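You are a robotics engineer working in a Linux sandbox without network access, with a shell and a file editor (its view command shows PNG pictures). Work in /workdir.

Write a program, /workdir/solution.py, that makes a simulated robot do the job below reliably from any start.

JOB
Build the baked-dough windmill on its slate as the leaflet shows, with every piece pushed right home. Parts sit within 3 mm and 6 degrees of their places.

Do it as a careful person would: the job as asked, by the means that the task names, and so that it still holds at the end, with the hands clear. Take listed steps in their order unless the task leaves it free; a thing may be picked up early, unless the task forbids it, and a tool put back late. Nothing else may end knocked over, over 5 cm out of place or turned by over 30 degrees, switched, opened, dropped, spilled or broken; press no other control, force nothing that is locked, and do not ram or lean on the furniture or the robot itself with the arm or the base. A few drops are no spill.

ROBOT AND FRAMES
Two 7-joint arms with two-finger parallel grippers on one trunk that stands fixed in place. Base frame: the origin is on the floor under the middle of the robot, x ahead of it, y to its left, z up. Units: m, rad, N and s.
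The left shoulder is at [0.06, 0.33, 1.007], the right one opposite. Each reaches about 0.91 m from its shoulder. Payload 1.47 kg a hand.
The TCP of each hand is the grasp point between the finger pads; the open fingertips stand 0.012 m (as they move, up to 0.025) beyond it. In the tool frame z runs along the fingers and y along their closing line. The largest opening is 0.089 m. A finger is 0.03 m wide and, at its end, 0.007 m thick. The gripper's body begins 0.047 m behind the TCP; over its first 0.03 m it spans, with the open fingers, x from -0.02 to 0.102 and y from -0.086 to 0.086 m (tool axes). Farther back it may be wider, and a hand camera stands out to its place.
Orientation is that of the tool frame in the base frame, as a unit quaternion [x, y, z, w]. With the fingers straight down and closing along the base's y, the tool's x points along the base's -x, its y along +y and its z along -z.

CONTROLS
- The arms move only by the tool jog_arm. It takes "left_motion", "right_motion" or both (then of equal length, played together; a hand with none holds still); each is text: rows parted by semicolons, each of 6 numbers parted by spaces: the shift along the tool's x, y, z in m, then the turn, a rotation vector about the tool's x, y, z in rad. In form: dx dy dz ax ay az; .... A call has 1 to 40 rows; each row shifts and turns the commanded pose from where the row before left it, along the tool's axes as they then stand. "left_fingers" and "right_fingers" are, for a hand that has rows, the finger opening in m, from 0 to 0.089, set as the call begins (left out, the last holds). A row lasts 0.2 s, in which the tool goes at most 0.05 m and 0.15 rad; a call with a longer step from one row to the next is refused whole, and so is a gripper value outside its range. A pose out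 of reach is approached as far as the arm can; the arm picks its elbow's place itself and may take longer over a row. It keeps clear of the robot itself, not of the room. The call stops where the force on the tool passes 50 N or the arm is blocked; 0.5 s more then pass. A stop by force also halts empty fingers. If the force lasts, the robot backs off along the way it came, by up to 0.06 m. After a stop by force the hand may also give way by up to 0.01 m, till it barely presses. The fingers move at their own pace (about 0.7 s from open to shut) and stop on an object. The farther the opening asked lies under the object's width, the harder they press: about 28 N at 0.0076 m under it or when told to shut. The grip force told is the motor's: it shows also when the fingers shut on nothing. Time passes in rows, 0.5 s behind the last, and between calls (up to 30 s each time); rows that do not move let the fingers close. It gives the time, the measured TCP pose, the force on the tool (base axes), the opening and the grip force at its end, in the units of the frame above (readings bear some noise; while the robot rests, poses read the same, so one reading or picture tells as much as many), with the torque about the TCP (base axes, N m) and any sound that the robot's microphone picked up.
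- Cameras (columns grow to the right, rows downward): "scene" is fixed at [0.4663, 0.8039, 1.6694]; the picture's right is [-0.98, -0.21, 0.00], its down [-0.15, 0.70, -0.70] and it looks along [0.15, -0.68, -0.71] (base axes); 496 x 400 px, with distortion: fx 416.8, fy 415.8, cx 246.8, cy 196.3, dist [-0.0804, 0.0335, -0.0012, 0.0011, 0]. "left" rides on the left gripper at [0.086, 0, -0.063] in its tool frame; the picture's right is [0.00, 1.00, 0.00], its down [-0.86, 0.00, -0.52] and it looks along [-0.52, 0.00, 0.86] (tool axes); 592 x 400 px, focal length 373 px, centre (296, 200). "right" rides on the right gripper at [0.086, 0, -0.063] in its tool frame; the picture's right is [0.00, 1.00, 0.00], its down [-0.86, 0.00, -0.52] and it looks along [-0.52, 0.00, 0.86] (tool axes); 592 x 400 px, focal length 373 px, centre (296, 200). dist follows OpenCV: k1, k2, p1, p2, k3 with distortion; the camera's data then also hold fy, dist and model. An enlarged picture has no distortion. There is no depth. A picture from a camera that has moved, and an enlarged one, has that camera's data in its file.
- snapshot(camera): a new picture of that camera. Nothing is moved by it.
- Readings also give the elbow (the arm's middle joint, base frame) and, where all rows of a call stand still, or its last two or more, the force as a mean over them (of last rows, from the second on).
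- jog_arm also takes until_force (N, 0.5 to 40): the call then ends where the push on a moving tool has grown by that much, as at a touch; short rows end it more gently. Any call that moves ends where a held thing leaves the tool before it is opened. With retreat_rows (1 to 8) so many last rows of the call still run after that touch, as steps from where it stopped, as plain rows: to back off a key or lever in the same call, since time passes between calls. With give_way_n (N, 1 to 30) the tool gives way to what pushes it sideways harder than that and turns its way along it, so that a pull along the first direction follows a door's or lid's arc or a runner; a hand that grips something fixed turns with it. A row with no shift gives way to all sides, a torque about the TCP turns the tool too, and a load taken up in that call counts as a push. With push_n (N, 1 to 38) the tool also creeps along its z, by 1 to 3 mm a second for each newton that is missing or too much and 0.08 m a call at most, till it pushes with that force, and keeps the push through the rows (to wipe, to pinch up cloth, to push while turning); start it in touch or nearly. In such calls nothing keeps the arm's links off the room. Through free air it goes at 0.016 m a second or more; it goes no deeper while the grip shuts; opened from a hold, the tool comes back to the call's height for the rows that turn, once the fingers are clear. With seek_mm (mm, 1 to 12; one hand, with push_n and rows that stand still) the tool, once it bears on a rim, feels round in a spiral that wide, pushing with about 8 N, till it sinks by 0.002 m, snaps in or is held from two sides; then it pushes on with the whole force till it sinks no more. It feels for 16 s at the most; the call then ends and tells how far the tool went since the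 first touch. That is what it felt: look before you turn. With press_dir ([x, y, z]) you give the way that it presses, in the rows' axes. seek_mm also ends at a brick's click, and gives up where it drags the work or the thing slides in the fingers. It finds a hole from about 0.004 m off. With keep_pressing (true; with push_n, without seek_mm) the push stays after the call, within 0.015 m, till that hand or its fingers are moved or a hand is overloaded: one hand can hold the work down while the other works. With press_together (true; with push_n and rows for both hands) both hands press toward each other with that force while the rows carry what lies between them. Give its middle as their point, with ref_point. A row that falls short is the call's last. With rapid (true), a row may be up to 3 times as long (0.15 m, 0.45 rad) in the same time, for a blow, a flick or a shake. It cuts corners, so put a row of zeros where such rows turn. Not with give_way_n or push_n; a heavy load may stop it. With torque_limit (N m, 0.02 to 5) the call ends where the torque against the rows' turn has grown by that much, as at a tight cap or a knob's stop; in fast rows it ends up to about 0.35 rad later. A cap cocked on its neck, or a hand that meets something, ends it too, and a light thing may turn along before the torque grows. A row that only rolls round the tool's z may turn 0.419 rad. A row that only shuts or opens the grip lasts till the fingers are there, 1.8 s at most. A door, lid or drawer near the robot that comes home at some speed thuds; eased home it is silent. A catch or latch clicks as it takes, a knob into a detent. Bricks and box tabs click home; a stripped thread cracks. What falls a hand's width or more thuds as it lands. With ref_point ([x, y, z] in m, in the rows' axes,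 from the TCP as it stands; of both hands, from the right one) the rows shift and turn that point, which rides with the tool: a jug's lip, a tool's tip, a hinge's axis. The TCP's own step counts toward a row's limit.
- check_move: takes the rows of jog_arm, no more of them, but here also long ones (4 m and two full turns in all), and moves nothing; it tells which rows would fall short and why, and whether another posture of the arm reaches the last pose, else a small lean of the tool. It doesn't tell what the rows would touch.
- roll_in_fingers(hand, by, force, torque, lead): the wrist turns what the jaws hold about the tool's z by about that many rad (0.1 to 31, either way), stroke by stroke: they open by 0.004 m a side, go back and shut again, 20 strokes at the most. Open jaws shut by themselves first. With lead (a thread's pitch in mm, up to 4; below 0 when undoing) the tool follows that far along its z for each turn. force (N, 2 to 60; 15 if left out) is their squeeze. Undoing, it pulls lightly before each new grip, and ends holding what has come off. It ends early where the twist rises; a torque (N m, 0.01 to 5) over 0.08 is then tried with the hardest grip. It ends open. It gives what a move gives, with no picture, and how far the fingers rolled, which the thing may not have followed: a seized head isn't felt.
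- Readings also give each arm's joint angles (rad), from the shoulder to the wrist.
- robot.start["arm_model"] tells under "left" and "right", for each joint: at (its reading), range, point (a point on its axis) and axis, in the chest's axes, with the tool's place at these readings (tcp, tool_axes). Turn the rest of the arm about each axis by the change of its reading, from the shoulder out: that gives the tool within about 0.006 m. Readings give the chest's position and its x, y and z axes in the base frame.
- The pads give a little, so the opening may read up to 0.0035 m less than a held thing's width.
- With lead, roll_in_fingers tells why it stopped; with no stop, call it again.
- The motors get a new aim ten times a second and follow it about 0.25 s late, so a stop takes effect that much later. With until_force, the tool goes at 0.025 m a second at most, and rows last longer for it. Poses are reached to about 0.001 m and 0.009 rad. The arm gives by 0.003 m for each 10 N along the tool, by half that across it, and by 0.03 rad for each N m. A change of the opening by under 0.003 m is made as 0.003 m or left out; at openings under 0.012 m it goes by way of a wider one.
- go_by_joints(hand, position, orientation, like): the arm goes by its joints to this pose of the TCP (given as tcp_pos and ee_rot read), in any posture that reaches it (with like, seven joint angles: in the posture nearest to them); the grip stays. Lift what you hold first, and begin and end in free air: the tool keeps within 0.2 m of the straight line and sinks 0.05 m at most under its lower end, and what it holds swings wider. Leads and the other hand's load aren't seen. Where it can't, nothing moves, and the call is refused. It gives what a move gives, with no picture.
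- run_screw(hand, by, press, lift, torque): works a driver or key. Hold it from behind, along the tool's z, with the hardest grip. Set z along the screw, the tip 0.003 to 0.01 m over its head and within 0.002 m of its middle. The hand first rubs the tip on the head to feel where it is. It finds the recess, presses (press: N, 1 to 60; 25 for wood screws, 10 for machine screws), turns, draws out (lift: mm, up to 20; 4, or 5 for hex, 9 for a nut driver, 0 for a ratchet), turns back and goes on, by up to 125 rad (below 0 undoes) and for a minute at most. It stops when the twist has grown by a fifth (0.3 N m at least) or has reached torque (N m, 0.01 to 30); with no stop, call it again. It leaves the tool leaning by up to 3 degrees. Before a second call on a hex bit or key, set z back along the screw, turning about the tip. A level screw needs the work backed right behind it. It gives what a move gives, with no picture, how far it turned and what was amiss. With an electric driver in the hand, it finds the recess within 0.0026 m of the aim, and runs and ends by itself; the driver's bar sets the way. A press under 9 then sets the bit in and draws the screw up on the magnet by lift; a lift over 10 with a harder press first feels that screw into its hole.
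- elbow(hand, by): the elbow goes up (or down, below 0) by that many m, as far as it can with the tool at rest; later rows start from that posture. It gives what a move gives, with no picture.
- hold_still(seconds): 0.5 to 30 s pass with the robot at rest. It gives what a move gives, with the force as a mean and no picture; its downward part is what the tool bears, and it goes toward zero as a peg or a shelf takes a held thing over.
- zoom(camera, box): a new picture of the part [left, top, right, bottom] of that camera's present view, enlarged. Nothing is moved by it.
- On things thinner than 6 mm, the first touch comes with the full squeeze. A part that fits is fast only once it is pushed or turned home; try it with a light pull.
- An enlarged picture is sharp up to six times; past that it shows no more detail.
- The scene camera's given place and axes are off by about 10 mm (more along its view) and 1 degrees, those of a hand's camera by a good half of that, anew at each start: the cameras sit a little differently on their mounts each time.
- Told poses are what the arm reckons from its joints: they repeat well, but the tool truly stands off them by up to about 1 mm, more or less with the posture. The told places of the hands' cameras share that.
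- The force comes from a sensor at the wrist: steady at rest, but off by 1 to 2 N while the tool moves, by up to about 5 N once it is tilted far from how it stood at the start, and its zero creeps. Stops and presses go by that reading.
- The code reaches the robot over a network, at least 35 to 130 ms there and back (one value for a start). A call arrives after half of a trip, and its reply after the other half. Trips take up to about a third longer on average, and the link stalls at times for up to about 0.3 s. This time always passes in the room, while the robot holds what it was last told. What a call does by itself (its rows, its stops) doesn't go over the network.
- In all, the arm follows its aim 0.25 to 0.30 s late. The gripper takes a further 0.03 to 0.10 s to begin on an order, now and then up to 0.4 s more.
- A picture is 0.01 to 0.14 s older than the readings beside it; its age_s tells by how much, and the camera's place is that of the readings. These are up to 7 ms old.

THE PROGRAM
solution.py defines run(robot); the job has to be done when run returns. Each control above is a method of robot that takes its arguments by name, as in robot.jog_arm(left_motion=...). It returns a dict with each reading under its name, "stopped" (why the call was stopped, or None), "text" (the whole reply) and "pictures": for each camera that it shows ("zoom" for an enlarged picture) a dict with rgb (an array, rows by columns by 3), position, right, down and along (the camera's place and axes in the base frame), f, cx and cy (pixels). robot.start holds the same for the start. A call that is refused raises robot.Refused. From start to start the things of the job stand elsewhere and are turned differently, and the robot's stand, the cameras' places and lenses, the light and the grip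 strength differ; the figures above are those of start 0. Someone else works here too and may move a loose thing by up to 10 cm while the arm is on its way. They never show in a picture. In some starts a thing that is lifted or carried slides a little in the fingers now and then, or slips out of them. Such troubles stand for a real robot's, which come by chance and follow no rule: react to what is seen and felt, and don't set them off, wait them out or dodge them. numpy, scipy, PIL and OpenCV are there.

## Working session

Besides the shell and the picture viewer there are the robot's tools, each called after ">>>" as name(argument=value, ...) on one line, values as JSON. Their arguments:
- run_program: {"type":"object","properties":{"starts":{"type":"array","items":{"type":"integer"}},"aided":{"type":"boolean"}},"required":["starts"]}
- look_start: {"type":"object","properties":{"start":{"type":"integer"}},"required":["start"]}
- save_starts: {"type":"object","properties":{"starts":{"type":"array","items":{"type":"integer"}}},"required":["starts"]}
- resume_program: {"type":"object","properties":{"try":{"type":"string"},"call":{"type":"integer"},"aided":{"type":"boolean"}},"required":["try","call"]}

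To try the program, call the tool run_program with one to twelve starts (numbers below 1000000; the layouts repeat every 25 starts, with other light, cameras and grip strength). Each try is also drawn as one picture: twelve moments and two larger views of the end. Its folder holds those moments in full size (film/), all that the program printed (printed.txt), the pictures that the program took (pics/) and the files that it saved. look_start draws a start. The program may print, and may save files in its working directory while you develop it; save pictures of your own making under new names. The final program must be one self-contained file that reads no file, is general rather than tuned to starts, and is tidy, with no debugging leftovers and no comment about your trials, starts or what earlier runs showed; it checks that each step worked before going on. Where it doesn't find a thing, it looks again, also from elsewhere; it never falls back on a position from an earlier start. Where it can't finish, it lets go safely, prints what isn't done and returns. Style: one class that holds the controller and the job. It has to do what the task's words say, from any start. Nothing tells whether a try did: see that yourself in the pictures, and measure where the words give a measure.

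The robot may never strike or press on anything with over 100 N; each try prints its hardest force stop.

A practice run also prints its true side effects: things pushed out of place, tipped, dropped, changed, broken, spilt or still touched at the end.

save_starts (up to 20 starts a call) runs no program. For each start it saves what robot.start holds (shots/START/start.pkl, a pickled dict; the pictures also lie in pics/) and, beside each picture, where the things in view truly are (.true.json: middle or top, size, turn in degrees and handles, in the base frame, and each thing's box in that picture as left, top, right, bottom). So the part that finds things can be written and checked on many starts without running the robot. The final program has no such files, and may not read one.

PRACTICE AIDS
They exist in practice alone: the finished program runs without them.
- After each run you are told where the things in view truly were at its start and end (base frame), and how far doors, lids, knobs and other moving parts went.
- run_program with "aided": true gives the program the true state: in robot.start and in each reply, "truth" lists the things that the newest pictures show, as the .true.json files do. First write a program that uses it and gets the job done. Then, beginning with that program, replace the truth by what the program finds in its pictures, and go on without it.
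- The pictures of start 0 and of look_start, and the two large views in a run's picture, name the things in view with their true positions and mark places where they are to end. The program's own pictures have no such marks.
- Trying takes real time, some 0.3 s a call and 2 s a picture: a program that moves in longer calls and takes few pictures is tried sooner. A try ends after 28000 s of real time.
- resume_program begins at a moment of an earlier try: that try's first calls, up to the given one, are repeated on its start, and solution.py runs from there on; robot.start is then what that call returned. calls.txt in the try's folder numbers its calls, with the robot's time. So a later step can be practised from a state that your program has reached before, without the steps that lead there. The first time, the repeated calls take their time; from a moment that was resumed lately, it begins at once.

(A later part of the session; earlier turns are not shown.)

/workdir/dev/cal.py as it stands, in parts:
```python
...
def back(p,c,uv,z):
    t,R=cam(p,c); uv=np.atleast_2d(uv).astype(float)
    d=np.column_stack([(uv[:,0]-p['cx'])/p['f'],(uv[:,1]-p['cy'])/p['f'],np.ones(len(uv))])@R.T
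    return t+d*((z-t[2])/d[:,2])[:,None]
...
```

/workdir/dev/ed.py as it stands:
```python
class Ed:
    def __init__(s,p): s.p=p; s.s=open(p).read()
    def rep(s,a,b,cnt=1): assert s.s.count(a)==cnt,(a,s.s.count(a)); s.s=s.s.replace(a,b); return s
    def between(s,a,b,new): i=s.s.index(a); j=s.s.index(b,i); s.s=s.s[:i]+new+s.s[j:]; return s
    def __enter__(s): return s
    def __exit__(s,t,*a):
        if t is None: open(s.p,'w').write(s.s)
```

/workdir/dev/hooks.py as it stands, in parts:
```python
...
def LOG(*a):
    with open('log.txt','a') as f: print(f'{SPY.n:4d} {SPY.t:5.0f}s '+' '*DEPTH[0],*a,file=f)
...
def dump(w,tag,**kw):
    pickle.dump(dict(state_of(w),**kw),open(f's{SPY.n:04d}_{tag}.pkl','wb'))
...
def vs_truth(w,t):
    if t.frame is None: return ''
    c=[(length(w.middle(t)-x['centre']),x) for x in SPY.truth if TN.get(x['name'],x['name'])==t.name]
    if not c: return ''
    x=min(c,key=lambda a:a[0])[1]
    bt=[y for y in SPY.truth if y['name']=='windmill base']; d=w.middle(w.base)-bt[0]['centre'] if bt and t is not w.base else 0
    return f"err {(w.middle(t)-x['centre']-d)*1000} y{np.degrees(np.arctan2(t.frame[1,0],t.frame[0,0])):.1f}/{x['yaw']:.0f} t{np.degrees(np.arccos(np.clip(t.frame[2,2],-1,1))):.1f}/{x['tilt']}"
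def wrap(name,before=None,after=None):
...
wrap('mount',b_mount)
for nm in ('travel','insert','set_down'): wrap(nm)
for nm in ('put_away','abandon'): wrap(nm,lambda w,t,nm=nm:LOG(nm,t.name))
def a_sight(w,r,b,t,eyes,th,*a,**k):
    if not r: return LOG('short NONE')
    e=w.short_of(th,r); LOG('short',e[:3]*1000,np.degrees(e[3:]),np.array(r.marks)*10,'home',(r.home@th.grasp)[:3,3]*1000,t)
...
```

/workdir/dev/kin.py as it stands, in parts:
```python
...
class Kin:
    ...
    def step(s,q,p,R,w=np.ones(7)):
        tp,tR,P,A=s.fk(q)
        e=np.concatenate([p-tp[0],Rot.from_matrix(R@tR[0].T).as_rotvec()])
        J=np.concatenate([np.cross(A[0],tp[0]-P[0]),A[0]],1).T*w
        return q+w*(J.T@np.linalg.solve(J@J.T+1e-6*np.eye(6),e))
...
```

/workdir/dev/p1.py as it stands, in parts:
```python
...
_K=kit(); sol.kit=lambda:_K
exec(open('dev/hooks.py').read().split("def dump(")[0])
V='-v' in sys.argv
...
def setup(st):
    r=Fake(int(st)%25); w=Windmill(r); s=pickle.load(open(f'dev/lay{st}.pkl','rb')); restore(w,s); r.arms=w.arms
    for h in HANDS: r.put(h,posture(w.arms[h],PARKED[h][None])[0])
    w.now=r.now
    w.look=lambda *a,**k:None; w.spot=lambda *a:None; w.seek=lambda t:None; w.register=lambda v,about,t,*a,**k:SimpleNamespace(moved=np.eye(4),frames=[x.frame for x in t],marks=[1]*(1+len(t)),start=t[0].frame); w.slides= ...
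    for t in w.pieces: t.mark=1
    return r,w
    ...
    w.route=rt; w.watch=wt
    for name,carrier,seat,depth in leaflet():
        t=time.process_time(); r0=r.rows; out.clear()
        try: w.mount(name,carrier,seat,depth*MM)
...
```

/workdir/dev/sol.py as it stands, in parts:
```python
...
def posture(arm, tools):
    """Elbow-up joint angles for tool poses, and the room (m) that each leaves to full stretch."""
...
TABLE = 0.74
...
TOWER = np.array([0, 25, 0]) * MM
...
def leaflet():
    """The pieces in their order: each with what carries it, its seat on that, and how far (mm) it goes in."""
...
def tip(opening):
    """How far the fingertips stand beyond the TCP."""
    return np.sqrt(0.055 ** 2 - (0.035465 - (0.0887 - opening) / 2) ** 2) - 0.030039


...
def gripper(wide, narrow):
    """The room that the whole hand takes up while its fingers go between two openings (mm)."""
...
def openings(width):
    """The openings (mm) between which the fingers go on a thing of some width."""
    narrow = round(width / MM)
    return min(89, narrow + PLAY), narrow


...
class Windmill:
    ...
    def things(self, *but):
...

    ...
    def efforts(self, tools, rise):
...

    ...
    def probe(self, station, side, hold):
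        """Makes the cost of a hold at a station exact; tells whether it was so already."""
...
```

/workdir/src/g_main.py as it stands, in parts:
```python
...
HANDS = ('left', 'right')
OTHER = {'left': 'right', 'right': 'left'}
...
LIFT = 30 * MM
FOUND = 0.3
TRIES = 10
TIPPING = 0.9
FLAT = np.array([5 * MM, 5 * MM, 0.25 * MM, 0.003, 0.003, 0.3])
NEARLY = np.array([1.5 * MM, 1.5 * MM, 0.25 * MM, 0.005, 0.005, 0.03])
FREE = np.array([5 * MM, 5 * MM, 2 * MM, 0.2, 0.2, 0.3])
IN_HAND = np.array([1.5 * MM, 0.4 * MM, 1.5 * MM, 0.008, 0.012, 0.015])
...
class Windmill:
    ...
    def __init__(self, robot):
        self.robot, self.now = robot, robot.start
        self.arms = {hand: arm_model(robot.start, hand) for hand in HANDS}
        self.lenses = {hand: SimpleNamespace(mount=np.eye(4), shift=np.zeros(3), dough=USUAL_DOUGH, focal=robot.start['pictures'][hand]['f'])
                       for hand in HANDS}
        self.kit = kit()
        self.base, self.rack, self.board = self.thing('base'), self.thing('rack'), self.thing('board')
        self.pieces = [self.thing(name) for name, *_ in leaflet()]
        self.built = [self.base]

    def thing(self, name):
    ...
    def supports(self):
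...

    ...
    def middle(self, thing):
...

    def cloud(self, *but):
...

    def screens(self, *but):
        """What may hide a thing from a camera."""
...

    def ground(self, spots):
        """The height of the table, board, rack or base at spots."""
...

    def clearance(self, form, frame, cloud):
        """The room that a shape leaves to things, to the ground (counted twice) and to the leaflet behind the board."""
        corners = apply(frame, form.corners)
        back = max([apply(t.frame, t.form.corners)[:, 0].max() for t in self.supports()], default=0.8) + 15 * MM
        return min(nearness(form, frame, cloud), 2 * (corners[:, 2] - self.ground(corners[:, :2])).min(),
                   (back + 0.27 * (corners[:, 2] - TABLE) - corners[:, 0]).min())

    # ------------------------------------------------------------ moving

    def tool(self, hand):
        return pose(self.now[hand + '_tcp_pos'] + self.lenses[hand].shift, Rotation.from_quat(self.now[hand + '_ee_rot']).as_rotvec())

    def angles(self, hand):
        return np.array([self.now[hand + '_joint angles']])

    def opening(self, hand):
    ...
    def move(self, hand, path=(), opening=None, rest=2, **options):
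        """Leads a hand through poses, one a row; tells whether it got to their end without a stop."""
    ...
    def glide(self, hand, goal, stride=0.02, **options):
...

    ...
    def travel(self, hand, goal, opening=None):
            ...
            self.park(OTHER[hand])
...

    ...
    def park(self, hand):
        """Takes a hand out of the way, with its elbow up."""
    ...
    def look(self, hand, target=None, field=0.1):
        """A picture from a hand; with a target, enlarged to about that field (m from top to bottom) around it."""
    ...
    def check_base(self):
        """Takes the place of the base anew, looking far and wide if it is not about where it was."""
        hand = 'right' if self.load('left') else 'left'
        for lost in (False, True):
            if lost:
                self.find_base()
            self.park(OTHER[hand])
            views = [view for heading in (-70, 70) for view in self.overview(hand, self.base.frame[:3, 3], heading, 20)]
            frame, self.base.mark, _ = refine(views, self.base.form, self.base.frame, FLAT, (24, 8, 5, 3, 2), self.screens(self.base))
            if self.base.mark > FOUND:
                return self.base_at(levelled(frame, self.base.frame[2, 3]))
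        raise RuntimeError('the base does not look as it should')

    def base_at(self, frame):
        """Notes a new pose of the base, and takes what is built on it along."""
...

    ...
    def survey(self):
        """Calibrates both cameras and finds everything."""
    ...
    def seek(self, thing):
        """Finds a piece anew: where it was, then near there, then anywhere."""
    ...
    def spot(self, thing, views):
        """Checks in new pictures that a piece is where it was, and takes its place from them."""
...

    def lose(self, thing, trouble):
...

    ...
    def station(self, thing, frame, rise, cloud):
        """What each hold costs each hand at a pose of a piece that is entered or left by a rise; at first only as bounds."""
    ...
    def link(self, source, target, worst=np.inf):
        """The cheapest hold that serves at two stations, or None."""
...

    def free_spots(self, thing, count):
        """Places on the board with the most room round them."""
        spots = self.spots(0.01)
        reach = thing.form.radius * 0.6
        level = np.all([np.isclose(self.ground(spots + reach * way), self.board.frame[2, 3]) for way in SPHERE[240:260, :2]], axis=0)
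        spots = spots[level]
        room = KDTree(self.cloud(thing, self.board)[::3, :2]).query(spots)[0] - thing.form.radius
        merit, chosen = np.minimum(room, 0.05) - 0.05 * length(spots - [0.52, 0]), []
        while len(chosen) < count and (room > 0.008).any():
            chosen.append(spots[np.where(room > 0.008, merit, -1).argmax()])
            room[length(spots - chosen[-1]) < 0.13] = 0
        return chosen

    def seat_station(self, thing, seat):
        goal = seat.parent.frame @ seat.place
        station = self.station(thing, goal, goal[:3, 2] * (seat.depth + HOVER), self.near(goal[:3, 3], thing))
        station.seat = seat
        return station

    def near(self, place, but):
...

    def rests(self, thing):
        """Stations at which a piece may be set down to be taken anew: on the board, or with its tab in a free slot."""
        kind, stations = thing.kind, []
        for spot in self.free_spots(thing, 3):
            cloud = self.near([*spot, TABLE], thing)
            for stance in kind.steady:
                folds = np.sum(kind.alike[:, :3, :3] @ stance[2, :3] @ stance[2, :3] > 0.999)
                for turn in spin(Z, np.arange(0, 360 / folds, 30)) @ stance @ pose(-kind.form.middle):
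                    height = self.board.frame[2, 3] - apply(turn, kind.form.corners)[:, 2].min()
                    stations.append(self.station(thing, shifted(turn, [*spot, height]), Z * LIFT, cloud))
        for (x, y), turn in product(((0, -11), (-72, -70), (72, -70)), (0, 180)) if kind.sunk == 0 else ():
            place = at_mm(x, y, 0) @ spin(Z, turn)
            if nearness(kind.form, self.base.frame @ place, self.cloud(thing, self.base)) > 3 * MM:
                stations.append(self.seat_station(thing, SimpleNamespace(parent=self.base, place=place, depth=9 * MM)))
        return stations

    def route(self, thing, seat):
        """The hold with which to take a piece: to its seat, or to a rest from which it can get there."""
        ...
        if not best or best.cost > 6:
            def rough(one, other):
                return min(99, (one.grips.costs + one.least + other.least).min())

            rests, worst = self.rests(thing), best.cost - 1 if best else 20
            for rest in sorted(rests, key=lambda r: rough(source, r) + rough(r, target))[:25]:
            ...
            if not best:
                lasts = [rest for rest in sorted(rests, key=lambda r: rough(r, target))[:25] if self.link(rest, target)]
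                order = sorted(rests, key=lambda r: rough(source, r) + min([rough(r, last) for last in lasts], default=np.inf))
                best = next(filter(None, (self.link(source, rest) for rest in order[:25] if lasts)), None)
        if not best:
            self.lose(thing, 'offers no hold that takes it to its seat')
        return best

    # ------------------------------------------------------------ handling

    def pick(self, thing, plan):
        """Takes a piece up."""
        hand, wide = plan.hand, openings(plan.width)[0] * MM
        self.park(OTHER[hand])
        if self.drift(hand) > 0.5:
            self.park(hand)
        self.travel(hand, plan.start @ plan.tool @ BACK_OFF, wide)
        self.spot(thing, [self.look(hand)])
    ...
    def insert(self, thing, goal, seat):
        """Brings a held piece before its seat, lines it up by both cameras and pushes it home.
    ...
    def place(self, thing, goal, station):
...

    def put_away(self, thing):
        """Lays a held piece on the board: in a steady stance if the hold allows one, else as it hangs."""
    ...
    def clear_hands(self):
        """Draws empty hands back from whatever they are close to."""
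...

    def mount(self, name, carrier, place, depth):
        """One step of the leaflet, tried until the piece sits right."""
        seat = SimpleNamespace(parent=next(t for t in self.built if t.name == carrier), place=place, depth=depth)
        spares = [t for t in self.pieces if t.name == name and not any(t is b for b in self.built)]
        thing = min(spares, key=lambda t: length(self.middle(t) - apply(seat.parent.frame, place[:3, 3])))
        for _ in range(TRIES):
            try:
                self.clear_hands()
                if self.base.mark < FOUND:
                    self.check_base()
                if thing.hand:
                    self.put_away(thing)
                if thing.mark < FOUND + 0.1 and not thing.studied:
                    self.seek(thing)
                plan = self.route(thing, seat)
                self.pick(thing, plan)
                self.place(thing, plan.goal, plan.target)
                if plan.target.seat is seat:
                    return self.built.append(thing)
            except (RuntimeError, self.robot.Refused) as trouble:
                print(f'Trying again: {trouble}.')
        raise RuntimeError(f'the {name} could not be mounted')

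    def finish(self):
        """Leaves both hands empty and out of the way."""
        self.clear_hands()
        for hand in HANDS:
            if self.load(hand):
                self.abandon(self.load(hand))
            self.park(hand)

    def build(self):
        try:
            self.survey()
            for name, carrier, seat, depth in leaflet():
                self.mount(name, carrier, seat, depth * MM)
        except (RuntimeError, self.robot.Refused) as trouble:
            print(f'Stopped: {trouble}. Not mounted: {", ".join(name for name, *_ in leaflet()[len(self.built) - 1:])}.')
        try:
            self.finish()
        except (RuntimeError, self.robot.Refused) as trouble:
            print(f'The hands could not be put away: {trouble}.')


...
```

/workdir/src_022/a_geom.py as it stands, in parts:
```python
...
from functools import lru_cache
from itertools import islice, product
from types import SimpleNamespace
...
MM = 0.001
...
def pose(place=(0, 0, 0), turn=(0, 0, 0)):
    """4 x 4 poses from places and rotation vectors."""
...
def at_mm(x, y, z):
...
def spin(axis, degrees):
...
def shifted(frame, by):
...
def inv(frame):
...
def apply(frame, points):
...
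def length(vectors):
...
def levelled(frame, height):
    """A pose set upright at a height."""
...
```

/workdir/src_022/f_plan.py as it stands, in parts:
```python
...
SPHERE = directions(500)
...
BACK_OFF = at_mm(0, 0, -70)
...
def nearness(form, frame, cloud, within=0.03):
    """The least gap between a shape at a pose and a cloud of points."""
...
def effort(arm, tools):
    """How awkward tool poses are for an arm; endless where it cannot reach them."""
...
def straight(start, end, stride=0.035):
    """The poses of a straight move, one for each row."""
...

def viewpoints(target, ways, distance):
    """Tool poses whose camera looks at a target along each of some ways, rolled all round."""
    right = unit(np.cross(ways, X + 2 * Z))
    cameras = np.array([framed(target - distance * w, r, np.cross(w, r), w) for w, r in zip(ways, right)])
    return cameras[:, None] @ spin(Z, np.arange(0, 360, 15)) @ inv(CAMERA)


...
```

View /workdir/dev/v.png

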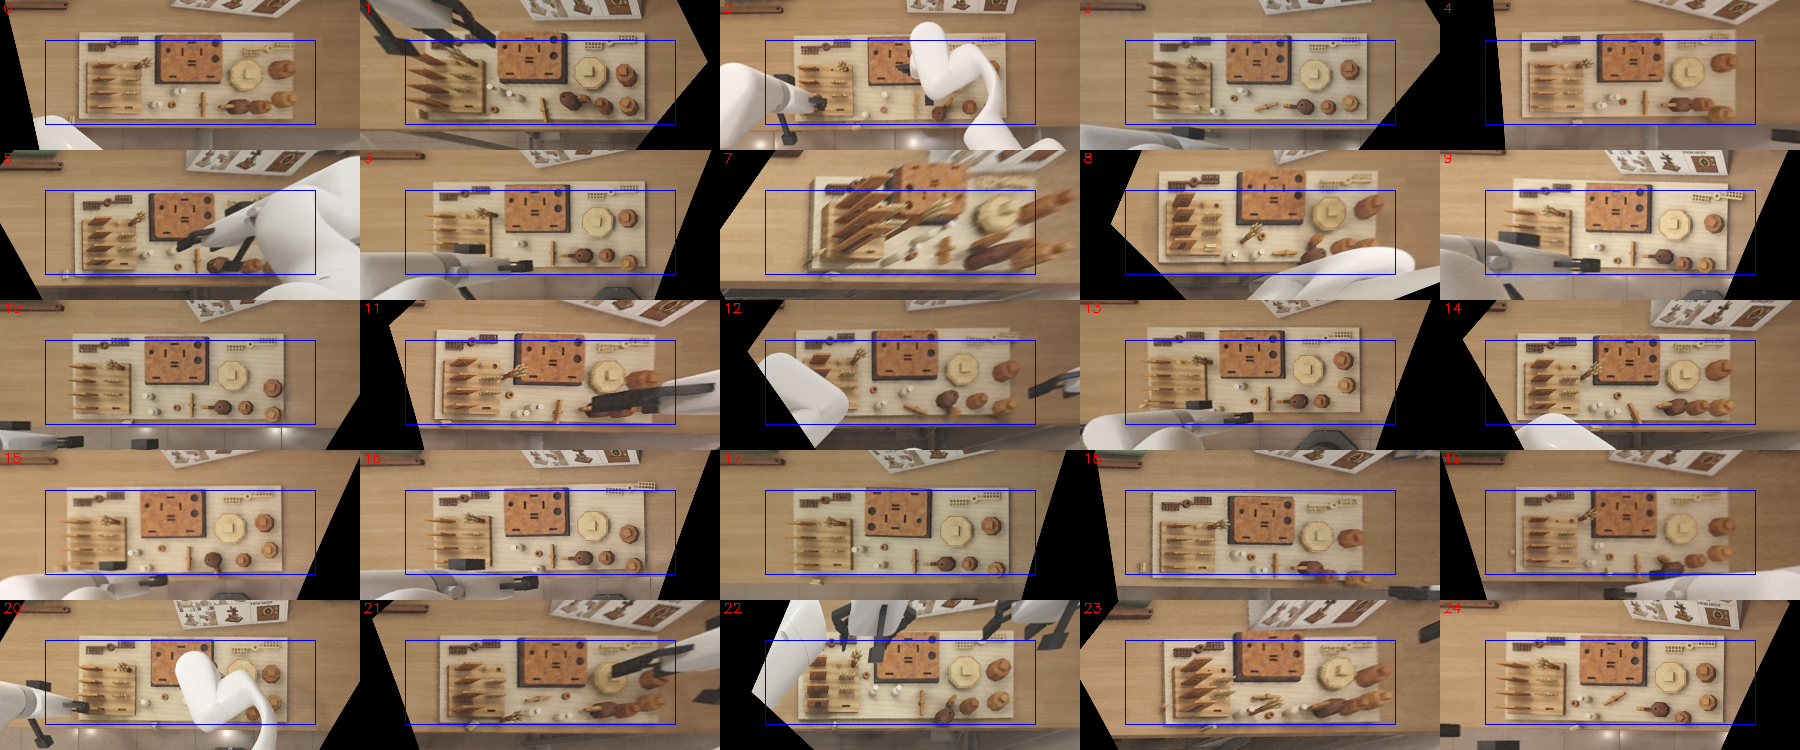

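```bash
cd /workdir && cat > /tmp/e.py <<'EOF'
import sys; sys.path.insert(0,'dev')
from ed import Ed
with Ed('src/g_main.py') as e:
    e.rep("TIPPING = 0.9\n","TIPPING = 0.9\nSWEEP = 0.165\nIN_SLOTS = 66 * MM\n")
    e.rep("        self.built = [self.base]\n","        self.built, self.reserved = [self.base], np.zeros((0, 2))\n")
    e.between("    def clearance(self, form","    # ------------------------------------------------------------ moving",'''    def back(self):
        """How far ahead the leaflet's stand may begin."""
        return max([apply(t.frame, t.form.corners)[:, 0].max() for t in self.supports()], default=0.8) + 15 * MM

    def clearance(self, form, frame, cloud):
        """The room that a shape leaves to things, to the ground (counted twice) and to the leaning leaflet."""
        corners = apply(frame, form.corners)
        return min(nearness(form, frame, cloud), 2 * (corners[:, 2] - self.ground(corners[:, :2])).min(),
                   (self.back() + 0.27 * (corners[:, 2] - TABLE) - corners[:, 0]).min())

''')
    e.rep("(24, 8, 5, 3, 2), self.screens(self.base))","(24, 12, 8, 5, 3, 2), self.screens(self.base))")
    e.between("    def free_spots(self","    def seat_station(",'''    def free_spots(self, thing, count):
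        """Places with the most room round them: on the board, or else on the table at its ends."""
        spots, depth = self.spots(0.01), apply(self.board.frame, self.board.form.corners)[:, 0]
        heights = self.ground(spots)
        level = np.all([self.ground(spots + 0.6 * thing.form.radius * way) == heights for way in SPHERE[240:260, :2]], axis=0)
        spots = spots[level & (heights <= self.board.frame[2, 3]) & (np.abs(spots[:, 0] - depth.mean()) < np.ptp(depth) / 2 - 0.02)]
        room = KDTree(np.vstack([self.cloud(thing, self.board)[::3, :2], self.reserved])).query(spots)[0] - thing.form.radius
        merit, chosen = np.minimum(room, 0.05) - 0.05 * length(spots - [0.52, 0]) + 2 * (self.ground(spots) - TABLE), []
        while len(chosen) < count and (room > 0.008).any():
            chosen.append(spots[np.where(room > 0.008, merit, -1).argmax()])
            room[length(spots - chosen[-1]) < 0.13] = 0
        return chosen

''')
    e.rep('''height = self.board.frame[2, 3] - apply(turn''','''height = self.ground(spot) - apply(turn''')
    e.rep('''set down to be taken anew: on the board, or''','''set down to be taken anew: on a free spot, or''')
    e.rep('''    # ------------------------------------------------------------ handling
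''','''    def route_aside(self, thing):
        """The hold with which to take a piece to a free spot."""
        source, best = self.station(thing, thing.frame, Z * LIFT, self.near(self.middle(thing), thing)), None
        for rest in sorted(self.rests(thing), key=lambda r: least_between(source, r))[:25]:
            best = not rest.seat and self.link(source, rest, best.cost if best else np.inf) or best
        if not best:
            self.lose(thing, 'offers no hold that takes it out of the way')
        return best

    # ------------------------------------------------------------ handling
''')
    e.rep('''            def rough(one, other):
                return min(99, (one.grips.costs + one.least + other.least).min())

''','')
    e.s=e.s.replace('rough(','least_between(')
    e.between("    def mount(self, name","    def finish(self):",'''    # ------------------------------------------------------------ the steps

    def persist(self, task, step, *arguments):
        """Tries a step, each time with empty hands, until it tells that it is done."""
        for _ in range(TRIES):
            try:
                self.clear_hands()
                if self.base.mark < FOUND:
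                    self.check_base()
                for thing in filter(None, map(self.load, HANDS)):
                    self.put_away(thing)
                if step(*arguments):
                    return
            except (RuntimeError, self.robot.Refused) as trouble:
                print(f'Trying again: {trouble}.')
        raise RuntimeError(f'{task} did not work')

    def carry(self, thing, seat=None):
        """Takes a piece to its seat or to a rest on the way there, or without a seat out of the way; tells whether it has arrived."""
        if thing.mark < FOUND + 0.1 and not thing.studied:
            self.seek(thing)
        plan = self.route(thing, seat) if seat else self.route_aside(thing)
        self.pick(thing, plan)
        self.place(thing, plan.goal, plan.target)
        return plan.target.seat is seat

    def askew(self):
        """By how many degrees the base has to turn for the mill to face the robot."""
        return np.degrees(np.arctan2(-self.base.frame[1, 1], self.base.frame[0, 1]))

    def swivel(self, centre):
        """Draws the base to a spot and turns it by up to a quarter, with the fingers in two slots; tells whether it then faces the robot.

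        The fingers lean to get in corner first, and are set upright for the turn.
        """
        base, end, turn = self.base, tip(IN_SLOTS), np.clip(self.askew(), -95, 95)
        erect = max(pose(TOWER + Z * (end - 7 * MM)) @ spin(Z, [0, 90, 180, 270]) @ spin(X, 180), key=lambda tool: (base.frame @ tool)[0, 0])
        leaning = erect @ pose([-7 * MM, 0, end + MM]) @ spin(Y, 25) @ pose([14.5 * MM, 0, -end])
        there = levelled(shifted(base.frame, [*(centre - base.frame[:2, 3]), 0]), base.frame[2, 3])
        turning = there @ spin(Z, [*np.linspace(0, turn, 26), turn - 3 * np.sign(turn)]) @ erect
        hand = min(HANDS, key=lambda h: effort(self.arms[h], np.array([base.frame @ leaning, *turning])).max())
        self.park(OTHER[hand])
        self.travel(hand, base.frame @ leaning @ BACK_OFF, IN_SLOTS)
        self.spot(base, [self.look(hand)])
        for aside in (0, 1.2, -1.2, 2.4, -2.4):
            goal = base.frame @ leaning @ at_mm(0, aside, 0)
            self.glide(hand, shifted(goal, Z * 18 * MM))
            self.glide(hand, goal, 3 * MM, until_force=5)
            if self.tool(hand)[2, 3] < goal[2, 3] + 3 * MM:
                self.move(hand, np.vstack([straight(goal, there @ leaning, 4 * MM), straight(there @ leaning, there @ erect, 2 * MM), turning]))
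                self.base_at(levelled(self.tool(hand) @ inv(erect), base.frame[2, 3]))
                break
        self.glide(hand, shifted(self.tool(hand), Z * 0.06), 6 * MM)
        self.check_base()
        return abs(self.askew()) < 15

    def face_base(self):
        """Turns a base that faces away, as the hands cannot reach round the mill; first clears the room for that."""
        if abs(self.askew()) > 15:
            spots = self.spots(0.005, self.base.frame[:3, 3], 0.12)
            spots = spots[spots[:, 0] + SWEEP < self.back() + 5 * MM]
            swept = np.array([KDTree(apply(t.frame, t.form.cloud)[:, :2]).query(spots)[0] < SWEEP for t in (self.rack, *self.pieces)])
            best = np.argmin([9, *(t.form.radius for t in self.pieces)] @ swept + 0.2 * length(spots - self.base.frame[:2, 3]))
            self.reserved = self.spots(0.01, spots[best], SWEEP)
            for thing in compress(self.pieces, swept[1:, best]):
                self.persist(f'setting the {thing.name} aside', self.carry, thing)
            self.persist('turning the base', self.swivel, spots[best])
            self.reserved = self.reserved[:0]

    def mount(self, name, carrier, place, depth):
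        """One step of the leaflet."""
        seat = SimpleNamespace(parent=next(t for t in self.built if t.name == carrier), place=place, depth=depth)
        spares = [t for t in self.pieces if t.name == name and not any(t is b for b in self.built)]
        thing = min(spares, key=lambda t: length(self.middle(t) - apply(seat.parent.frame, place[:3, 3])))
        self.persist(f'mounting the {name}', self.carry, thing, seat)
        self.built.append(thing)

''')
    e.rep("            self.survey()\n","            self.survey()\n            self.face_base()\n")
with Ed('src/f_plan.py') as e:
    e.rep('''def viewpoints(''','''def least_between(one, other):
    """What a hold that serves at two stations costs at the least."""
    return min(99, (one.grips.costs + one.least + other.least).min())


def viewpoints(''')
with Ed('src/a_geom.py') as e:
    e.rep("import islice, product","import compress, islice, product")
with Ed('dev/p1.py') as e:
    e.rep("    for name,carrier,seat,depth in leaflet():\n","""    ra=w.route_aside
    def rta(th):
        p=ra(th); print('aside',th.name,p.hand,round(p.cost,1),apply(p.goal,th.form.middle).round(3).tolist(),'up',round(p.goal[2,2],1)); return p
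    w.route_aside=rta; w.check_base=lambda:print('base',w.base.frame[:2,3].round(3).tolist(),round(w.askew(),1))
    try: w.face_base()
    except Exception: traceback.print_exc()
    for name,carrier,seat,depth in leaflet():
""")
with Ed('dev/hooks.py') as e:
    e.rep("for nm in ('travel','insert','set_down'): wrap(nm)","""for nm in ('travel','insert','set_down'): wrap(nm)
wrap('check_base',lambda w:LOG('check_base'),lambda w,r,b,t:LOG('base',round(w.base.mark,2),w.base.frame[:3,3]*1000,round(w.askew(),1),vs_truth(w,w.base),t))
wrap('swivel',lambda w,c:(dump(w,'swivel'),LOG('SWIVEL',c*1000)))
wrap('route_aside',None,lambda w,p,b,t,th:LOG('aside',th.name,p.hand,round(p.cost,2),apply(p.goal,th.form.middle)*1000,t))""")
EOF
python /tmp/e.py && ./build.sh && (timeout 550 python dev/p1.py 107 -v > /tmp/p107.txt 2>&1 & timeout 550 python dev/p1.py 117 -v > /tmp/p117.txt 2>&1; wait; cut -c1-220 /tmp/p107.txt /tmp/p117.txt)
```

```text
===== 107 [0.7 0.1 0.8]
aside flour sack right 0.2 [0.539, -0.31, 0.773] up 1.0
aside axle left 0.5 [0.549, 0.52, 0.749] up 0.0
base [0.634, 0.005] 87.3
base [0.634, 0.005] 3.0
two-windo: l 0.7 w8 [ 0.  -0.3 -1. ]>[-0.  -0.3 -1. ][0.2] 
door wall: l 0.4 w8 [ 0. -0. -1.]>[ 0.  0. -1.][0.2] 
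one-windo: l 0.3 w8 [-0.  0. -1.]>[-0.  0. -1.][0.2] 
one-windo: l 0.6 w8 [-0.  -0.3 -1. ]>[ 0.3 -0.  -1. ][0.0] 
flour sac: r 1.2 w30 [-0.  0. -1.]>[-0. -0. -1.][1.0] 
flour sac: r 1.2 w30 [ 0.  0. -1.]>[-0. -0. -1.][1.3] 
doorstep: l-REST 1.3 w36 [-0.3  0.1 -0.9]>[ 0.   0.3 -1. ][2.3] | r 5.8 w36 [ 0.  -0.5 -0.9]>[ 0.9 -0.  -0.5][0.0] 
wheat she: l 0.6 w40 [ 0. -0. -1.]>[-0.  0. -1.][0.1] 
picket fe: l 0.2 w8 [ 0.  0. -1.]>[ 0.  0. -1.][0.2] | ONE-EYE cpu 5
picket fe: l 0.2 w8 [ 0.  0. -1.]>[ 0.  0. -1.][0.1] 
gallery d: r 0.9 w36 [-0.3  0.  -1. ]>[ 0.   0.3 -1. ][0.1] 
large sto: r 1.0 w30 [-0.2  0.1 -1. ]>[ 0.   0.3 -1. ][0.1] 
medium st: r 1.1 w25 [-0.2  0.2 -1. ]>[ 0.   0.3 -1. ][0.1] 
small sto: r 1.1 w22 [-0.3 -0.  -1. ]>[ 0.   0.3 -1. ][0.1] 
roof: l 0.6 w56 [ 0.2  0.2 -1. ]>[ 0.3 -0.  -1. ][0.1] 
finial: l 1.9 w17 [-0.1  0.2 -1. ]>[ 0.2 -0.1 -1. ][0.7] 
axle: l 2.7 w18 [-0. -0. -1.]>[-0.1 -1.  -0. ][0.1] 
dark sail: l 2.2 w32 [ 0. -0. -1.]>[ 1.  -0.1 -0. ][0.5] 
light sai: r 3.6 w32 [ 0.3 -0.4 -0.9]>[ 0.8 -0.4 -0.4][1.3] 
hub cap: l 3.1 w26 [-0. -0. -1.]>[ 1.  -0.1 -0. ][3.7] cpu 5
rss 231
===== 117 [ 0.7 -0.1  0.8]
aside flour sack left 0.2 [0.501, 0.052, 0.773] up 1.0
aside flour sack right 0.3 [0.581, -0.418, 0.773] up 1.0
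aside axle left 0.6 [0.651, 0.412, 0.749] up 0.0
aside hub cap right 2.2 [0.591, -0.478, 0.757] up 1.0
base [0.676, -0.073] -86.2
base [0.676, -0.073] -3.0
two-windo: l 1.6 w8 [ 0.  -0.7 -0.7]>[ 0.  -0.7 -0.7][0.2] 
door wall: l 0.6 w8 [-0.   0.2 -1. ]>[ 0.  -0.3 -1. ][0.2] 
one-windo: l 0.7 w8 [-0.  -0.3 -1. ]>[ 0.3  0.  -1. ][0.2] 
one-windo: l 1.0 w8 [ 0.  -0.5 -0.9]>[ 0.5  0.  -0.9][0.1] 
flour sac: r 1.9 w30 [-0.3  0.1 -1. ]>[ 0.1  0.3 -1. ][1.2] 
flour sac: r 1.2 w30 [-0. -0. -1.]>[-0. -0. -1.][1.1] 
doorstep: l-REST 0.7 w36 [-0.1 -0.  -1. ]>[-0. -0. -1.][2.1] | l 5.5 w36 [ 0.2  0.4 -0.9]>[ 0.9  0.  -0.5][0.0] 
wheat she: l 0.8 w40 [ 0.2 -0.1 -1. ]>[ 0.2 -0.1 -1. ][0.1] 
picket fe: l 0.2 w8 [ 0.  0. -1.]>[-0.  0. -1.][0.2] 
picket fe: r 0.4 w8 [ 0.  0. -1.]>[ 0. -0. -1.][0.1] 
gallery d: r 0.9 w36 [-0.3 -0.  -1. ]>[-0.   0.3 -1. ][0.1] 
large sto: r 1.1 w30 [ 0.2  0.  -1. ]>[ 0.3  0.  -1. ][0.1] 
medium st: r 1.3 w25 [ 0.2  0.1 -1. ]>[ 0.3  0.  -1. ][0.1] 
small sto: r 1.1 w22 [ 0.  -0.3 -1. ]>[ 0.3  0.  -1. ][0.1] 
roof: r 0.6 w56 [-0.   0.3 -1. ]>[ 0.3  0.  -1. ][0.1] 
finial: r 2.0 w17 [ 0.3  0.4 -0.9]>[ 0.5  0.2 -0.9][0.5] 
axle: l 2.8 w18 [-0.  0. -1.]>[ 0.1 -1.  -0. ][0.1] 
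dark sail: l 3.7 w32 [ 0.1 -0.2 -1. ]>[ 1.   0.3 -0.1][0.5] 
light sai: r 4.4 w32 [ 0.1 -0.2 -1. ]>[ 1.  -0.1 -0.2][0.9] 
hub cap: r 3.1 w26 [-0. -0. -1.]>[ 1.   0.1 -0. ][3.9] cpu 5
rss 230
```

```bash
cd /workdir && (timeout 570 python dev/p1.py 100 103 105 106 110 > /tmp/pa.txt 2>&1 & timeout 570 python dev/p1.py 111 113 114 120 123 > /tmp/pb.txt 2>&1; wait; cat /tmp/pa.txt /tmp/pb.txt | sed -E 's/ w[0-9]+ \[[0-9.]+\]//g' | cut -c1-700)
```

```text
===== 100 [ 0.8 -0.1  0.8]
two-windo: l-SLOT 0.6 | r 2.0 ; door wall: l 2.6 ; one-windo: l 1.3 ; one-windo: l 2.2 ; flour sac: r 2.4 ; flour sac: r 1.9 ; doorstep: l-REST 2.7 | r 3.2 ; wheat she: r 1.2 ; picket fe: l 0.5 ; picket fe: r 0.7 ; gallery d: r 1.5 ; large sto: r 1.7 ; medium st: r 1.7 ; small sto: r 1.7 ; roof: r 0.9 ; finial: l 3.2 ; axle: l 3.7 ; dark sail: l 3.9 ; light sai: r 3.7 ; hub cap: l 2.3 ; rss 232
===== 103 [0.8 0.  0.8]
two-windo: l-SLOT 0.3 | l 2.6 ; door wall: l 1.4 ; one-windo: l 1.1 ; one-windo: l 0.9 ; flour sac: r 2.5 ; flour sac: r 1.8 ; doorstep: l 4.0 ; wheat she: l 1.0 ; picket fe: l 0.2 ; picket fe: l 0.9 ; gallery d: r 1.6 ; large sto: r 1.8 ; medium st: r 2.1 ; small sto: r 2.1 ; roof: r 1.6 ; finial: l 2.1 ; axle: r 4.0 ; dark sail: l 3.8 ; light sai: r 4.4 ; hub cap: l 2.6 ; rss 234
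===== 105 [ 0.7 -0.   0.8]
two-windo: l 1.1 ; door wall: l 0.6 ; one-windo: l 0.7 ; one-windo: l 0.6 ; flour sac: r 1.3 ; flour sac: r 1.2 ; doorstep: l-REST 2.9 | r 1.8 ; wheat she: l 0.9 ; picket fe: l 0.2 ; picket fe: l 0.2 ; gallery d: r 0.9 ; large sto: r 1.1 ; medium st: r 1.1 ; small sto: r 1.2 ; roof: l 0.7 ; finial: l 2.0 ; axle: r 3.3 ; dark sail: l 2.5 ; light sai: r 3.4 ; hub cap: l 2.9 ; rss 234
===== 106 [0.7 0.  0.8]
two-windo: l 0.9 ; door wall: l 0.4 ; one-windo: l 0.3 ; one-windo: l 0.6 ; flour sac: r 1.9 ; flour sac: r 1.2 ; doorstep: r-REST 4.7 | r 6.0 ; wheat she: l 0.6 ; picket fe: l 0.8 ; picket fe: l 0.2 ; gallery d: r 1.0 ; large sto: r 1.1 ; medium st: r 1.4 ; small sto: r 1.2 ; roof: r 0.7 ; finial: l 1.8 ; axle: l 3.3 ; dark sail: l 2.3 ; light sai: r 3.1 ; hub cap: r 2.3 ; rss 235
===== 110 [0.7 0.1 0.8]
two-windo: l 1.9 ; door wall: l 0.6 ; one-windo: l 0.6 ; one-windo: l 0.6 ; flour sac: r 2.3 ; flour sac: r 1.9 ; doorstep: l-REST 1.4 | r 5.5 ; wheat she: l 0.9 ; picket fe: l 0.2 ; picket fe: l 0.2 ; gallery d: l 1.5 ; large sto: r 1.7 ; medium st: r 1.8 ; small sto: l 1.1 ; roof: r 1.3 ; finial: l 2.0 ; axle: l 3.5 ; dark sail: l 3.6 ; light sai: r 3.9 ; hub cap: l 2.8 ; rss 235
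===== 111 [0.7 0.1 0.8]
two-windo: l 0.7 ; door wall: l 0.3 ; one-windo: l 0.3 ; one-windo: l 0.6 ; flour sac: r 2.0 ; flour sac: r 1.2 ; doorstep: FAILED Trying again: the doorstep offers no hold that takes it to its seat. ; wheat she: l 0.6 ; picket fe: l 0.2 ; picket fe: l 0.2 ; gallery d: l 0.9 ; large sto: r 1.3 ; medium st: r 1.6 ; small sto: l 1.1 ; roof: r 1.0 ; finial: l 1.7 ; axle: l 3.3 ; dark sail: l 2.9 ; light sai: r 2.8 ; hub cap: r 3.3 ; rss 230
===== 113 [ 0.7 -0.   0.8]
two-windo: l 1.1 ; door wall: l 0.6 ; one-windo: l 0.7 ; one-windo: l 0.6 ; flour sac: r 1.3 ; flour sac: r 1.2 ; doorstep: l 4.1 ; wheat she: r 0.8 ; picket fe: l 0.2 ; picket fe: l 0.2 ; gallery d: r 0.9 ; large sto: r 1.0 ; medium st: r 1.1 ; small sto: r 1.2 ; roof: r 0.8 ; finial: l 2.0 ; axle: r 3.2 ; dark sail: l 2.4 ; light sai: r 3.4 ; hub cap: l 2.8 ; rss 232
===== 114 [0.8 0.  0.8]
two-windo: l-SLOT 0.3 | l 2.6 ; door wall: l 1.5 ; one-windo: l 1.1 ; one-windo: l 0.9 ; flour sac: r 2.6 ; flour sac: r 1.8 ; doorstep: r 4.5 ; wheat she: l 1.0 ; picket fe: l 0.2 ; picket fe: l 0.9 ; gallery d: r 1.7 ; large sto: r 1.9 ; medium st: r 2.3 ; small sto: r 2.1 ; roof: r 1.4 ; finial: l 2.1 ; axle: r 3.5 ; dark sail: l 3.7 ; light sai: r 4.5 ; hub cap: r 2.5 ; rss 234
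===== 120 [0.6 0.1 0.8]
two-windo: l 0.3 ; door wall: l 0.6 ; one-windo: l 0.3 ; one-windo: l 0.3 ; flour sac: l 1.2 ; flour sac: l 1.8 ; doorstep: l-REST 0.9 | r-REST 1.7 | l 2.0 cpu 8; wheat she: l 0.6 ; picket fe: l 0.2 ; picket fe: l 0.4 ; gallery d: l 0.5 ; large sto: r 1.1 ; medium st: r 1.4 ; small sto: l 0.6 ; roof: l 0.5 ; finial: l 1.0 ; axle: r 3.2 ; dark sail: l 2.7 ; light sai: r 3.2 ; hub cap: r 3.1 ; rss 234
===== 123 [0.7 0.  0.8]
two-windo: l 1.3 ; door wall: l 0.4 ; one-windo: l 0.7 ; one-windo: l 0.6 ; flour sac: r 2.0 ; flour sac: r 1.2 ; doorstep: l-REST 2.7 | l-REST 1.5 | l 1.9 cpu 8; wheat she: l 0.9 ; picket fe: l 0.2 ; picket fe: l 0.2 ; gallery d: r 1.3 ; large sto: r 1.6 ; medium st: r 1.6 ; small sto: r 1.7 ; roof: r 1.0 ; finial: l 1.8 ; axle: r 3.3 ; dark sail: l 2.4 ; light sai: r 3.0 ; hub cap: r 2.4 ; rss 237
```

```bash
cd /workdir && cat > dev/t2.py <<'EOF'
from p1 import *
for st in sys.argv[1:]:
    r,w=setup(st); t=next(t for t in w.pieces if t.name=='doorstep')
    c=apply(w.board.frame,w.board.form.corners); k=apply(t.frame,t.form.corners)
    print(st,'mid',(w.middle(t)*1000).round(),'gap to front edge',round((c[:,0].min()-k[:,0].max())*1000,1),'zmin',round(k[:,2].min()*1000,1),'x',t.frame[:3,0].round(2).tolist(),'y',t.frame[:3,1].round(2).tolist(),'z',t.frame[:3,2].round(2).tolist())
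print([s[2,:3].round(2).tolist() for s in t.kind.stances],[s[2,:3].round(2).tolist() for s in t.kind.steady])
EOF
python dev/t2.py 100 103 105 106 107 110 111 113 114 117 120 123
```

```text
100 mid [522. 364. 749.] gap to front edge -11.5 zmin 739.5 x [0.99, -0.13, 0.0] y [0.0, -0.01, -1.0] z [0.13, 0.99, -0.01]
103 mid [571. 255. 769.] gap to front edge -50.9 zmin 757.5 x [0.01, -1.0, 0.0] y [1.0, 0.01, -0.0] z [0.0, 0.0, 1.0]
105 mid [437. 426. 750.] gap to front edge -26.5 zmin 739.5 x [0.99, -0.11, -0.02] y [-0.02, 0.01, -1.0] z [0.11, 0.99, 0.01]
106 mid [418. 201. 752.] gap to front edge -8.6 zmin 741.7 x [-0.02, -1.0, 0.04] y [-0.01, -0.04, -1.0] z [1.0, -0.02, -0.01]
107 mid [405. 367. 750.] gap to front edge 10.3 zmin 739.6 x [0.21, 0.98, 0.01] y [-0.08, 0.03, -1.0] z [-0.97, 0.21, 0.09]
110 mid [465. 271. 750.] gap to front edge 4.2 zmin 739.9 x [0.03, -1.0, 0.01] y [0.01, -0.0, -1.0] z [1.0, 0.03, 0.01]
111 mid [416. 449. 749.] gap to front edge 1.9 zmin 739.1 x [0.07, -1.0, -0.01] y [-0.02, 0.01, -1.0] z [1.0, 0.07, -0.02]
113 mid [467. 389. 764.] gap to front edge -64.0 zmin 752.4 x [-0.6, 0.8, -0.01] y [-0.8, -0.6, 0.03] z [0.02, 0.03, 1.0]
114 mid [501. 134. 751.] gap to front edge 17.3 zmin 741.4 x [-0.01, 1.0, -0.01] y [-0.06, -0.01, -1.0] z [-1.0, -0.01, 0.06]
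117 mid [452. 255. 750.] gap to front edge 17.5 zmin 739.5 x [0.02, 1.0, -0.02] y [-0.1, -0.02, -0.99] z [-0.99, 0.02, 0.1]
120 mid [359. 229. 758.] gap to front edge 7.1 zmin 741.0 x [-0.38, 0.14, -0.92] y [-0.37, -0.93, 0.01] z [-0.85, 0.34, 0.4]
123 mid [411. 280. 758.] gap to front edge 9.5 zmin 740.3 x [0.01, -0.01, -1.0] y [-0.36, -0.93, 0.0] z [-0.93, 0.36, -0.01]
[[1.0, 0.0, 0.0], [0.92, -0.0, 0.39], [0.81, 0.19, 0.56], [-0.0, 1.0, 0.0], [0.0, 0.72, 0.69], [-0.0, 0.59, -0.81], [0.0, 0.0, 1.0], [0.0, 0.0, -1.0], [-0.0, -0.89, 0.46], [-0.0, -1.0, 0.0], [-0.81, 0.19, 0.56], [-0.92, 0.0, 0.39], [-1.0, 0.0, 0.0]] [[1.0, 0.0, 0.0], [0.92, -0.0, 0.39], [-0.0, 1.0, 0.0], [0.0, 0.72, 0.69], [-0.0, 0.59, -0.81], [0.0, 0.0, 1.0], [0.0, 0.0, -1.0], [-0.0, -1.0, 0.0], [-0.92, 0.0, 0.39], [-1.0, 0.0, 0.0]]
```

```bash
cd /workdir && cat > dev/t3.py <<'EOF'
from p1 import *
st=sys.argv[1]
r,w=setup(st); t=next(t for t in w.pieces if t.name=='doorstep')
for name,carrier,seat,depth in leaflet()[:6]:
    th=next(x for x in w.pieces if x.name==name and not any(x is b for b in w.built)); th.frame=w.base.frame@seat; w.built.append(th)
seat=SimpleNamespace(parent=w.base,place=leaflet()[6][2],depth=9*MM)
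src=w.station(t,t.frame,Z*LIFT,w.near(w.middle(t),t)); tgt=w.seat_station(t,seat)
for nm,s in (('src',src),('tgt',tgt)):
    b=w.link(s,s); print(nm,b and (b.cost,b.hand,b.width,(b.start@b.tool)[:3,2]))
    print(np.isfinite(s.least).sum(axis=1),s.least.shape)
rests=w.rests(t); print(len(rests),w.free_spots(t,3))
a=[(round(least_between(src,x),1),w.link(src,x)) for x in sorted(rests,key=lambda x:least_between(src,x))[:10]]; print([(c,b and round(b.cost,1)) for c,b in a])
a=[(round(least_between(x,tgt),1),w.link(x,tgt),x) for x in sorted(rests,key=lambda x:least_between(x,tgt))[:30]]; print([(c,b and round(b.cost,1),x.frames[0][2,:3].round(1).tolist()) for c,b,x in a])
for x in w.things(): print(x.name,(w.middle(x)*1000).round(),end='; ')
EOF
python dev/t3.py 111
```

```text
src None
[0 0] (2, 7596)
tgt (np.float64(2.617677424702243), 'left', np.float64(0.036000000000000004), array([-0., -0., -1.]))
[103  93] (2, 7596)
364 [array([0.5, 0.1]), array([ 0.5, -0. ]), array([ 0.7, -0.3])]
[(99, None), (99, None), (99, None), (99, None), (99, None), (99, None), (99, None), (99, None), (99, None), (99, None)]
[(np.float64(1.7), np.float64(1.8), [0.0, 0.0, 1.0]), (np.float64(1.8), np.float64(3.2), [0.0, 0.0, 1.0]), (np.float64(1.8), np.float64(2.2), [0.0, 0.0, 1.0]), (np.float64(1.8), np.float64(1.8), [0.0, 0.0, 1.0]), (np.float64(1.8), np.float64(1.8), [0.0, 0.0, 1.0]), (np.float64(1.8), np.float64(2.4), [0.0, 0.0, 1.0]), (np.float64(1.9), np.float64(1.9), [0.0, 0.0, 1.0]), (np.float64(1.9), np.float64(1.9), [0.0, 0.0, 1.0]), (np.float64(1.9), np.float64(1.9), [0.0, 0.0, 1.0]), (np.float64(1.9), np.float64(1.9), [0.0, 0.0, 1.0]), (np.float64(1.9), np.float64(3.2), [0.0, 0.0, 1.0]), (np.float64(1.9), np.float64(1.9), [0.0, 0.0, 1.0]), (np.float64(1.9), np.float64(1.9), [0.0, 0.0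, 1.0]), (np.float64(1.9), np.float64(3.0), [0.0, 0.0, 1.0]), (np.float64(1.9), np.float64(2.1), [0.0, 0.0, 1.0]), (np.float64(1.9), np.float64(1.9), [0.0, 0.0, 1.0]), (np.float64(1.9), np.float64(1.9), [0.0, 0.0, 1.0]), (np.float64(1.9), np.float64(3.6), [0.0, 0.0, 1.0]), (np.float64(1.8), np.float64(2.3), [0.0, -0.0, 1.0]), (np.float64(1.8), np.float64(2.3), [0.0, -0.0, 1.0]), (np.float64(2.4), np.float64(2.4), [0.0, 0.0, 1.0]), (np.float64(2.4), np.float64(2.6), [0.0, 0.0, 1.0]), (np.float64(2.4), np.float64(2.4), [0.0, 0.0, 1.0]), (np.float64(2.4), np.float64(2.4), [0.0, 0.0, 1.0]), (np.float64(2.4), np.float64(2.4), [0.0, 0.0, 1.0]), (np.float64(2.4), np.float64(2.5), [0.0, 0.0, 1.0]), (np.float64(2.4), np.float64(2.4), [0.0, 0.0, 1.0]), (np.float64(2.4), np.float64(2.4), [0.0, 0.0, 1.0]), (np.float64(2.5), np.float64(2.5), [0.0, 0.0, 1.0]), (np.float64(2.4), np.float64(2.4), [0.0, 0.0, 1.0])]
board [600.  71. 746.]; rack [550. 361. 759.]; base [661.  69. 763.]; two-window wall [723.  69. 795.]; door wall [650.  69. 795.]; one-window wall [686. 105. 795.]; one-window wall [686.  33. 795.]; flour sack [719. -21. 785.]; flour sack [659. -21. 785.]; doorstep [416. 449. 749.]; wheat sheaf [591. 237. 789.]; picket fence [524. 307. 778.]; picket fence [576. 307. 778.]; gallery deck [ 601. -151.  766.]; large storey [ 588. -277.  773.]; medium storey [ 506. -296.  773.]; small storey [ 476. -203.  773.]; roof [476. -90. 776.]; finial [628. 336. 773.]; axle [464.  31. 760.]; dark sail [722. 362. 756.]; light sail [ 726. -221.  757.]; hub cap [525. 213. 756.]; 
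```

```bash
cd /workdir && cat > dev/t4.py <<'EOF'
exec(open('dev/t3.py').read().split("for nm,s in")[0])
g=src.grips; T=t.frame@g.tools
print(np.isfinite(src.least).sum(axis=1))
ok=np.flatnonzero(np.isfinite(src.least[0])&(T[:,2,2]<-.95))
print(len(ok))
rows=[]
for i in ok:
    f=gripper(*openings(g.widths[i])); c=apply(T[i],f.corners)
    rows.append((min(nearness(f,T[i],src.cloud),2*(c[:,2]-w.ground(c[:,:2])).min()),nearness(f,T[i],src.cloud),2*(c[:,2]-w.ground(c[:,:2])).min(),g.widths[i],*T[i,:3,3],c[:,2].min(),T[i,0,2]/1000,g.costs[i]/1000))
rows=np.array(rows); print((rows[np.argsort(-rows[:,0])[:12]]*1000).round(1))
print(apply(w.board.frame,w.board.form.corners)[::2]*1000, apply(t.frame,t.form.corners).min(0)*1000,apply(t.frame,t.form.corners).max(0)*1000)
EOF
python dev/t4.py 111
```

```text
[222   0]
126
[[  5.3   5.3   6.8  36.  411.1 448.  770.4 743.4  -0.3   0.6]
 [  4.6   4.6   9.6  36.  411.6 448.  771.9 744.8  -0.3   0.8]
 [  4.5   4.5  15.   36.  405.6 447.6 772.1 747.5  -0.    1.1]
 [  4.1   4.1   5.   36.  405.5 447.6 767.1 742.5  -0.    0.5]
 [  4.    4.    8.   36.  405.5 447.6 768.6 744.   -0.    0.7]
 [  3.9   4.3   3.9  36.  410.7 448.  769.  741.9  -0.3   0.5]
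 [  3.7   3.7  11.   36.  405.6 447.6 770.1 745.5  -0.    0.8]
 [  3.5   3.5  13.5  36.  412.1 448.1 773.8 746.7  -0.3   1. ]
 [  3.4   3.4   4.8  36.  409.5 447.9 767.  742.4  -0.    0.5]
 [  3.2   3.2  18.3  36.  412.8 448.1 776.2 749.1  -0.3   1.3]
 [  2.6   2.6   7.8  36.  409.5 447.9 768.5 743.9  -0.    0.6]
 [  2.4   2.4   7.4  36.  415.4 448.3 770.8 743.7  -0.3   0.5]]
[[ 769.8 -349.5  740. ]
 [ 430.8 -349.5  740. ]
 [ 769.8  491.5  740. ]
 [ 430.8  491.5  740. ]] [404.2 430.6 739.1] [428.9 467.1 758.8]
```

```bash
cd /workdir && cat >> dev/t4.py <<'EOF'
i=ok[np.argmax(rows[:,0])]; tool=T[i]; form=gripper(*openings(g.widths[i]))
print([round(w.clearance(form,f,src.cloud)*1000,1) for f in (tool,tool@at_mm(0,0,-18),tool@at_mm(0,0,-40),tool@BACK_OFF,shifted(tool,src.rise/2),shifted(tool,src.rise))])
print(src.gaps[:,i],src.efforts[:,:,g.group[i]],w.efforts(tool[None],src.rise))
print([w.probe(src,0,i) for _ in range(2)],src.least[0,i])
for T_ in (tool,tool@BACK_OFF,shifted(tool,src.rise)): print(posture(w.arms['left'],T_[None]),effort(w.arms['left'],T_[None]))
EOF
python dev/t4.py 111 | tail -7
```

```text
[np.float64(5.3), np.float64(9.1), np.float64(19.9), np.float64(30.0), np.float64(10.0), np.float64(19.5)]
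[0.] [[0.1]
 [inf]] [array([0.1]), array([inf])]
[False, True] 0.41420245
(array([[-0.3,  0.2, -0. ,  2.4, -0.1,  0.8, -0.1]]), array([0.3])) [0.]
(array([[-0.3,  0.1, -0. ,  2.3, -0.1,  1. , -0.2]]), array([0.3])) [0.]
(array([[-0.3,  0.2, -0. ,  2.4, -0.1,  0.9, -0.2]]), array([0.3])) [0.]
```

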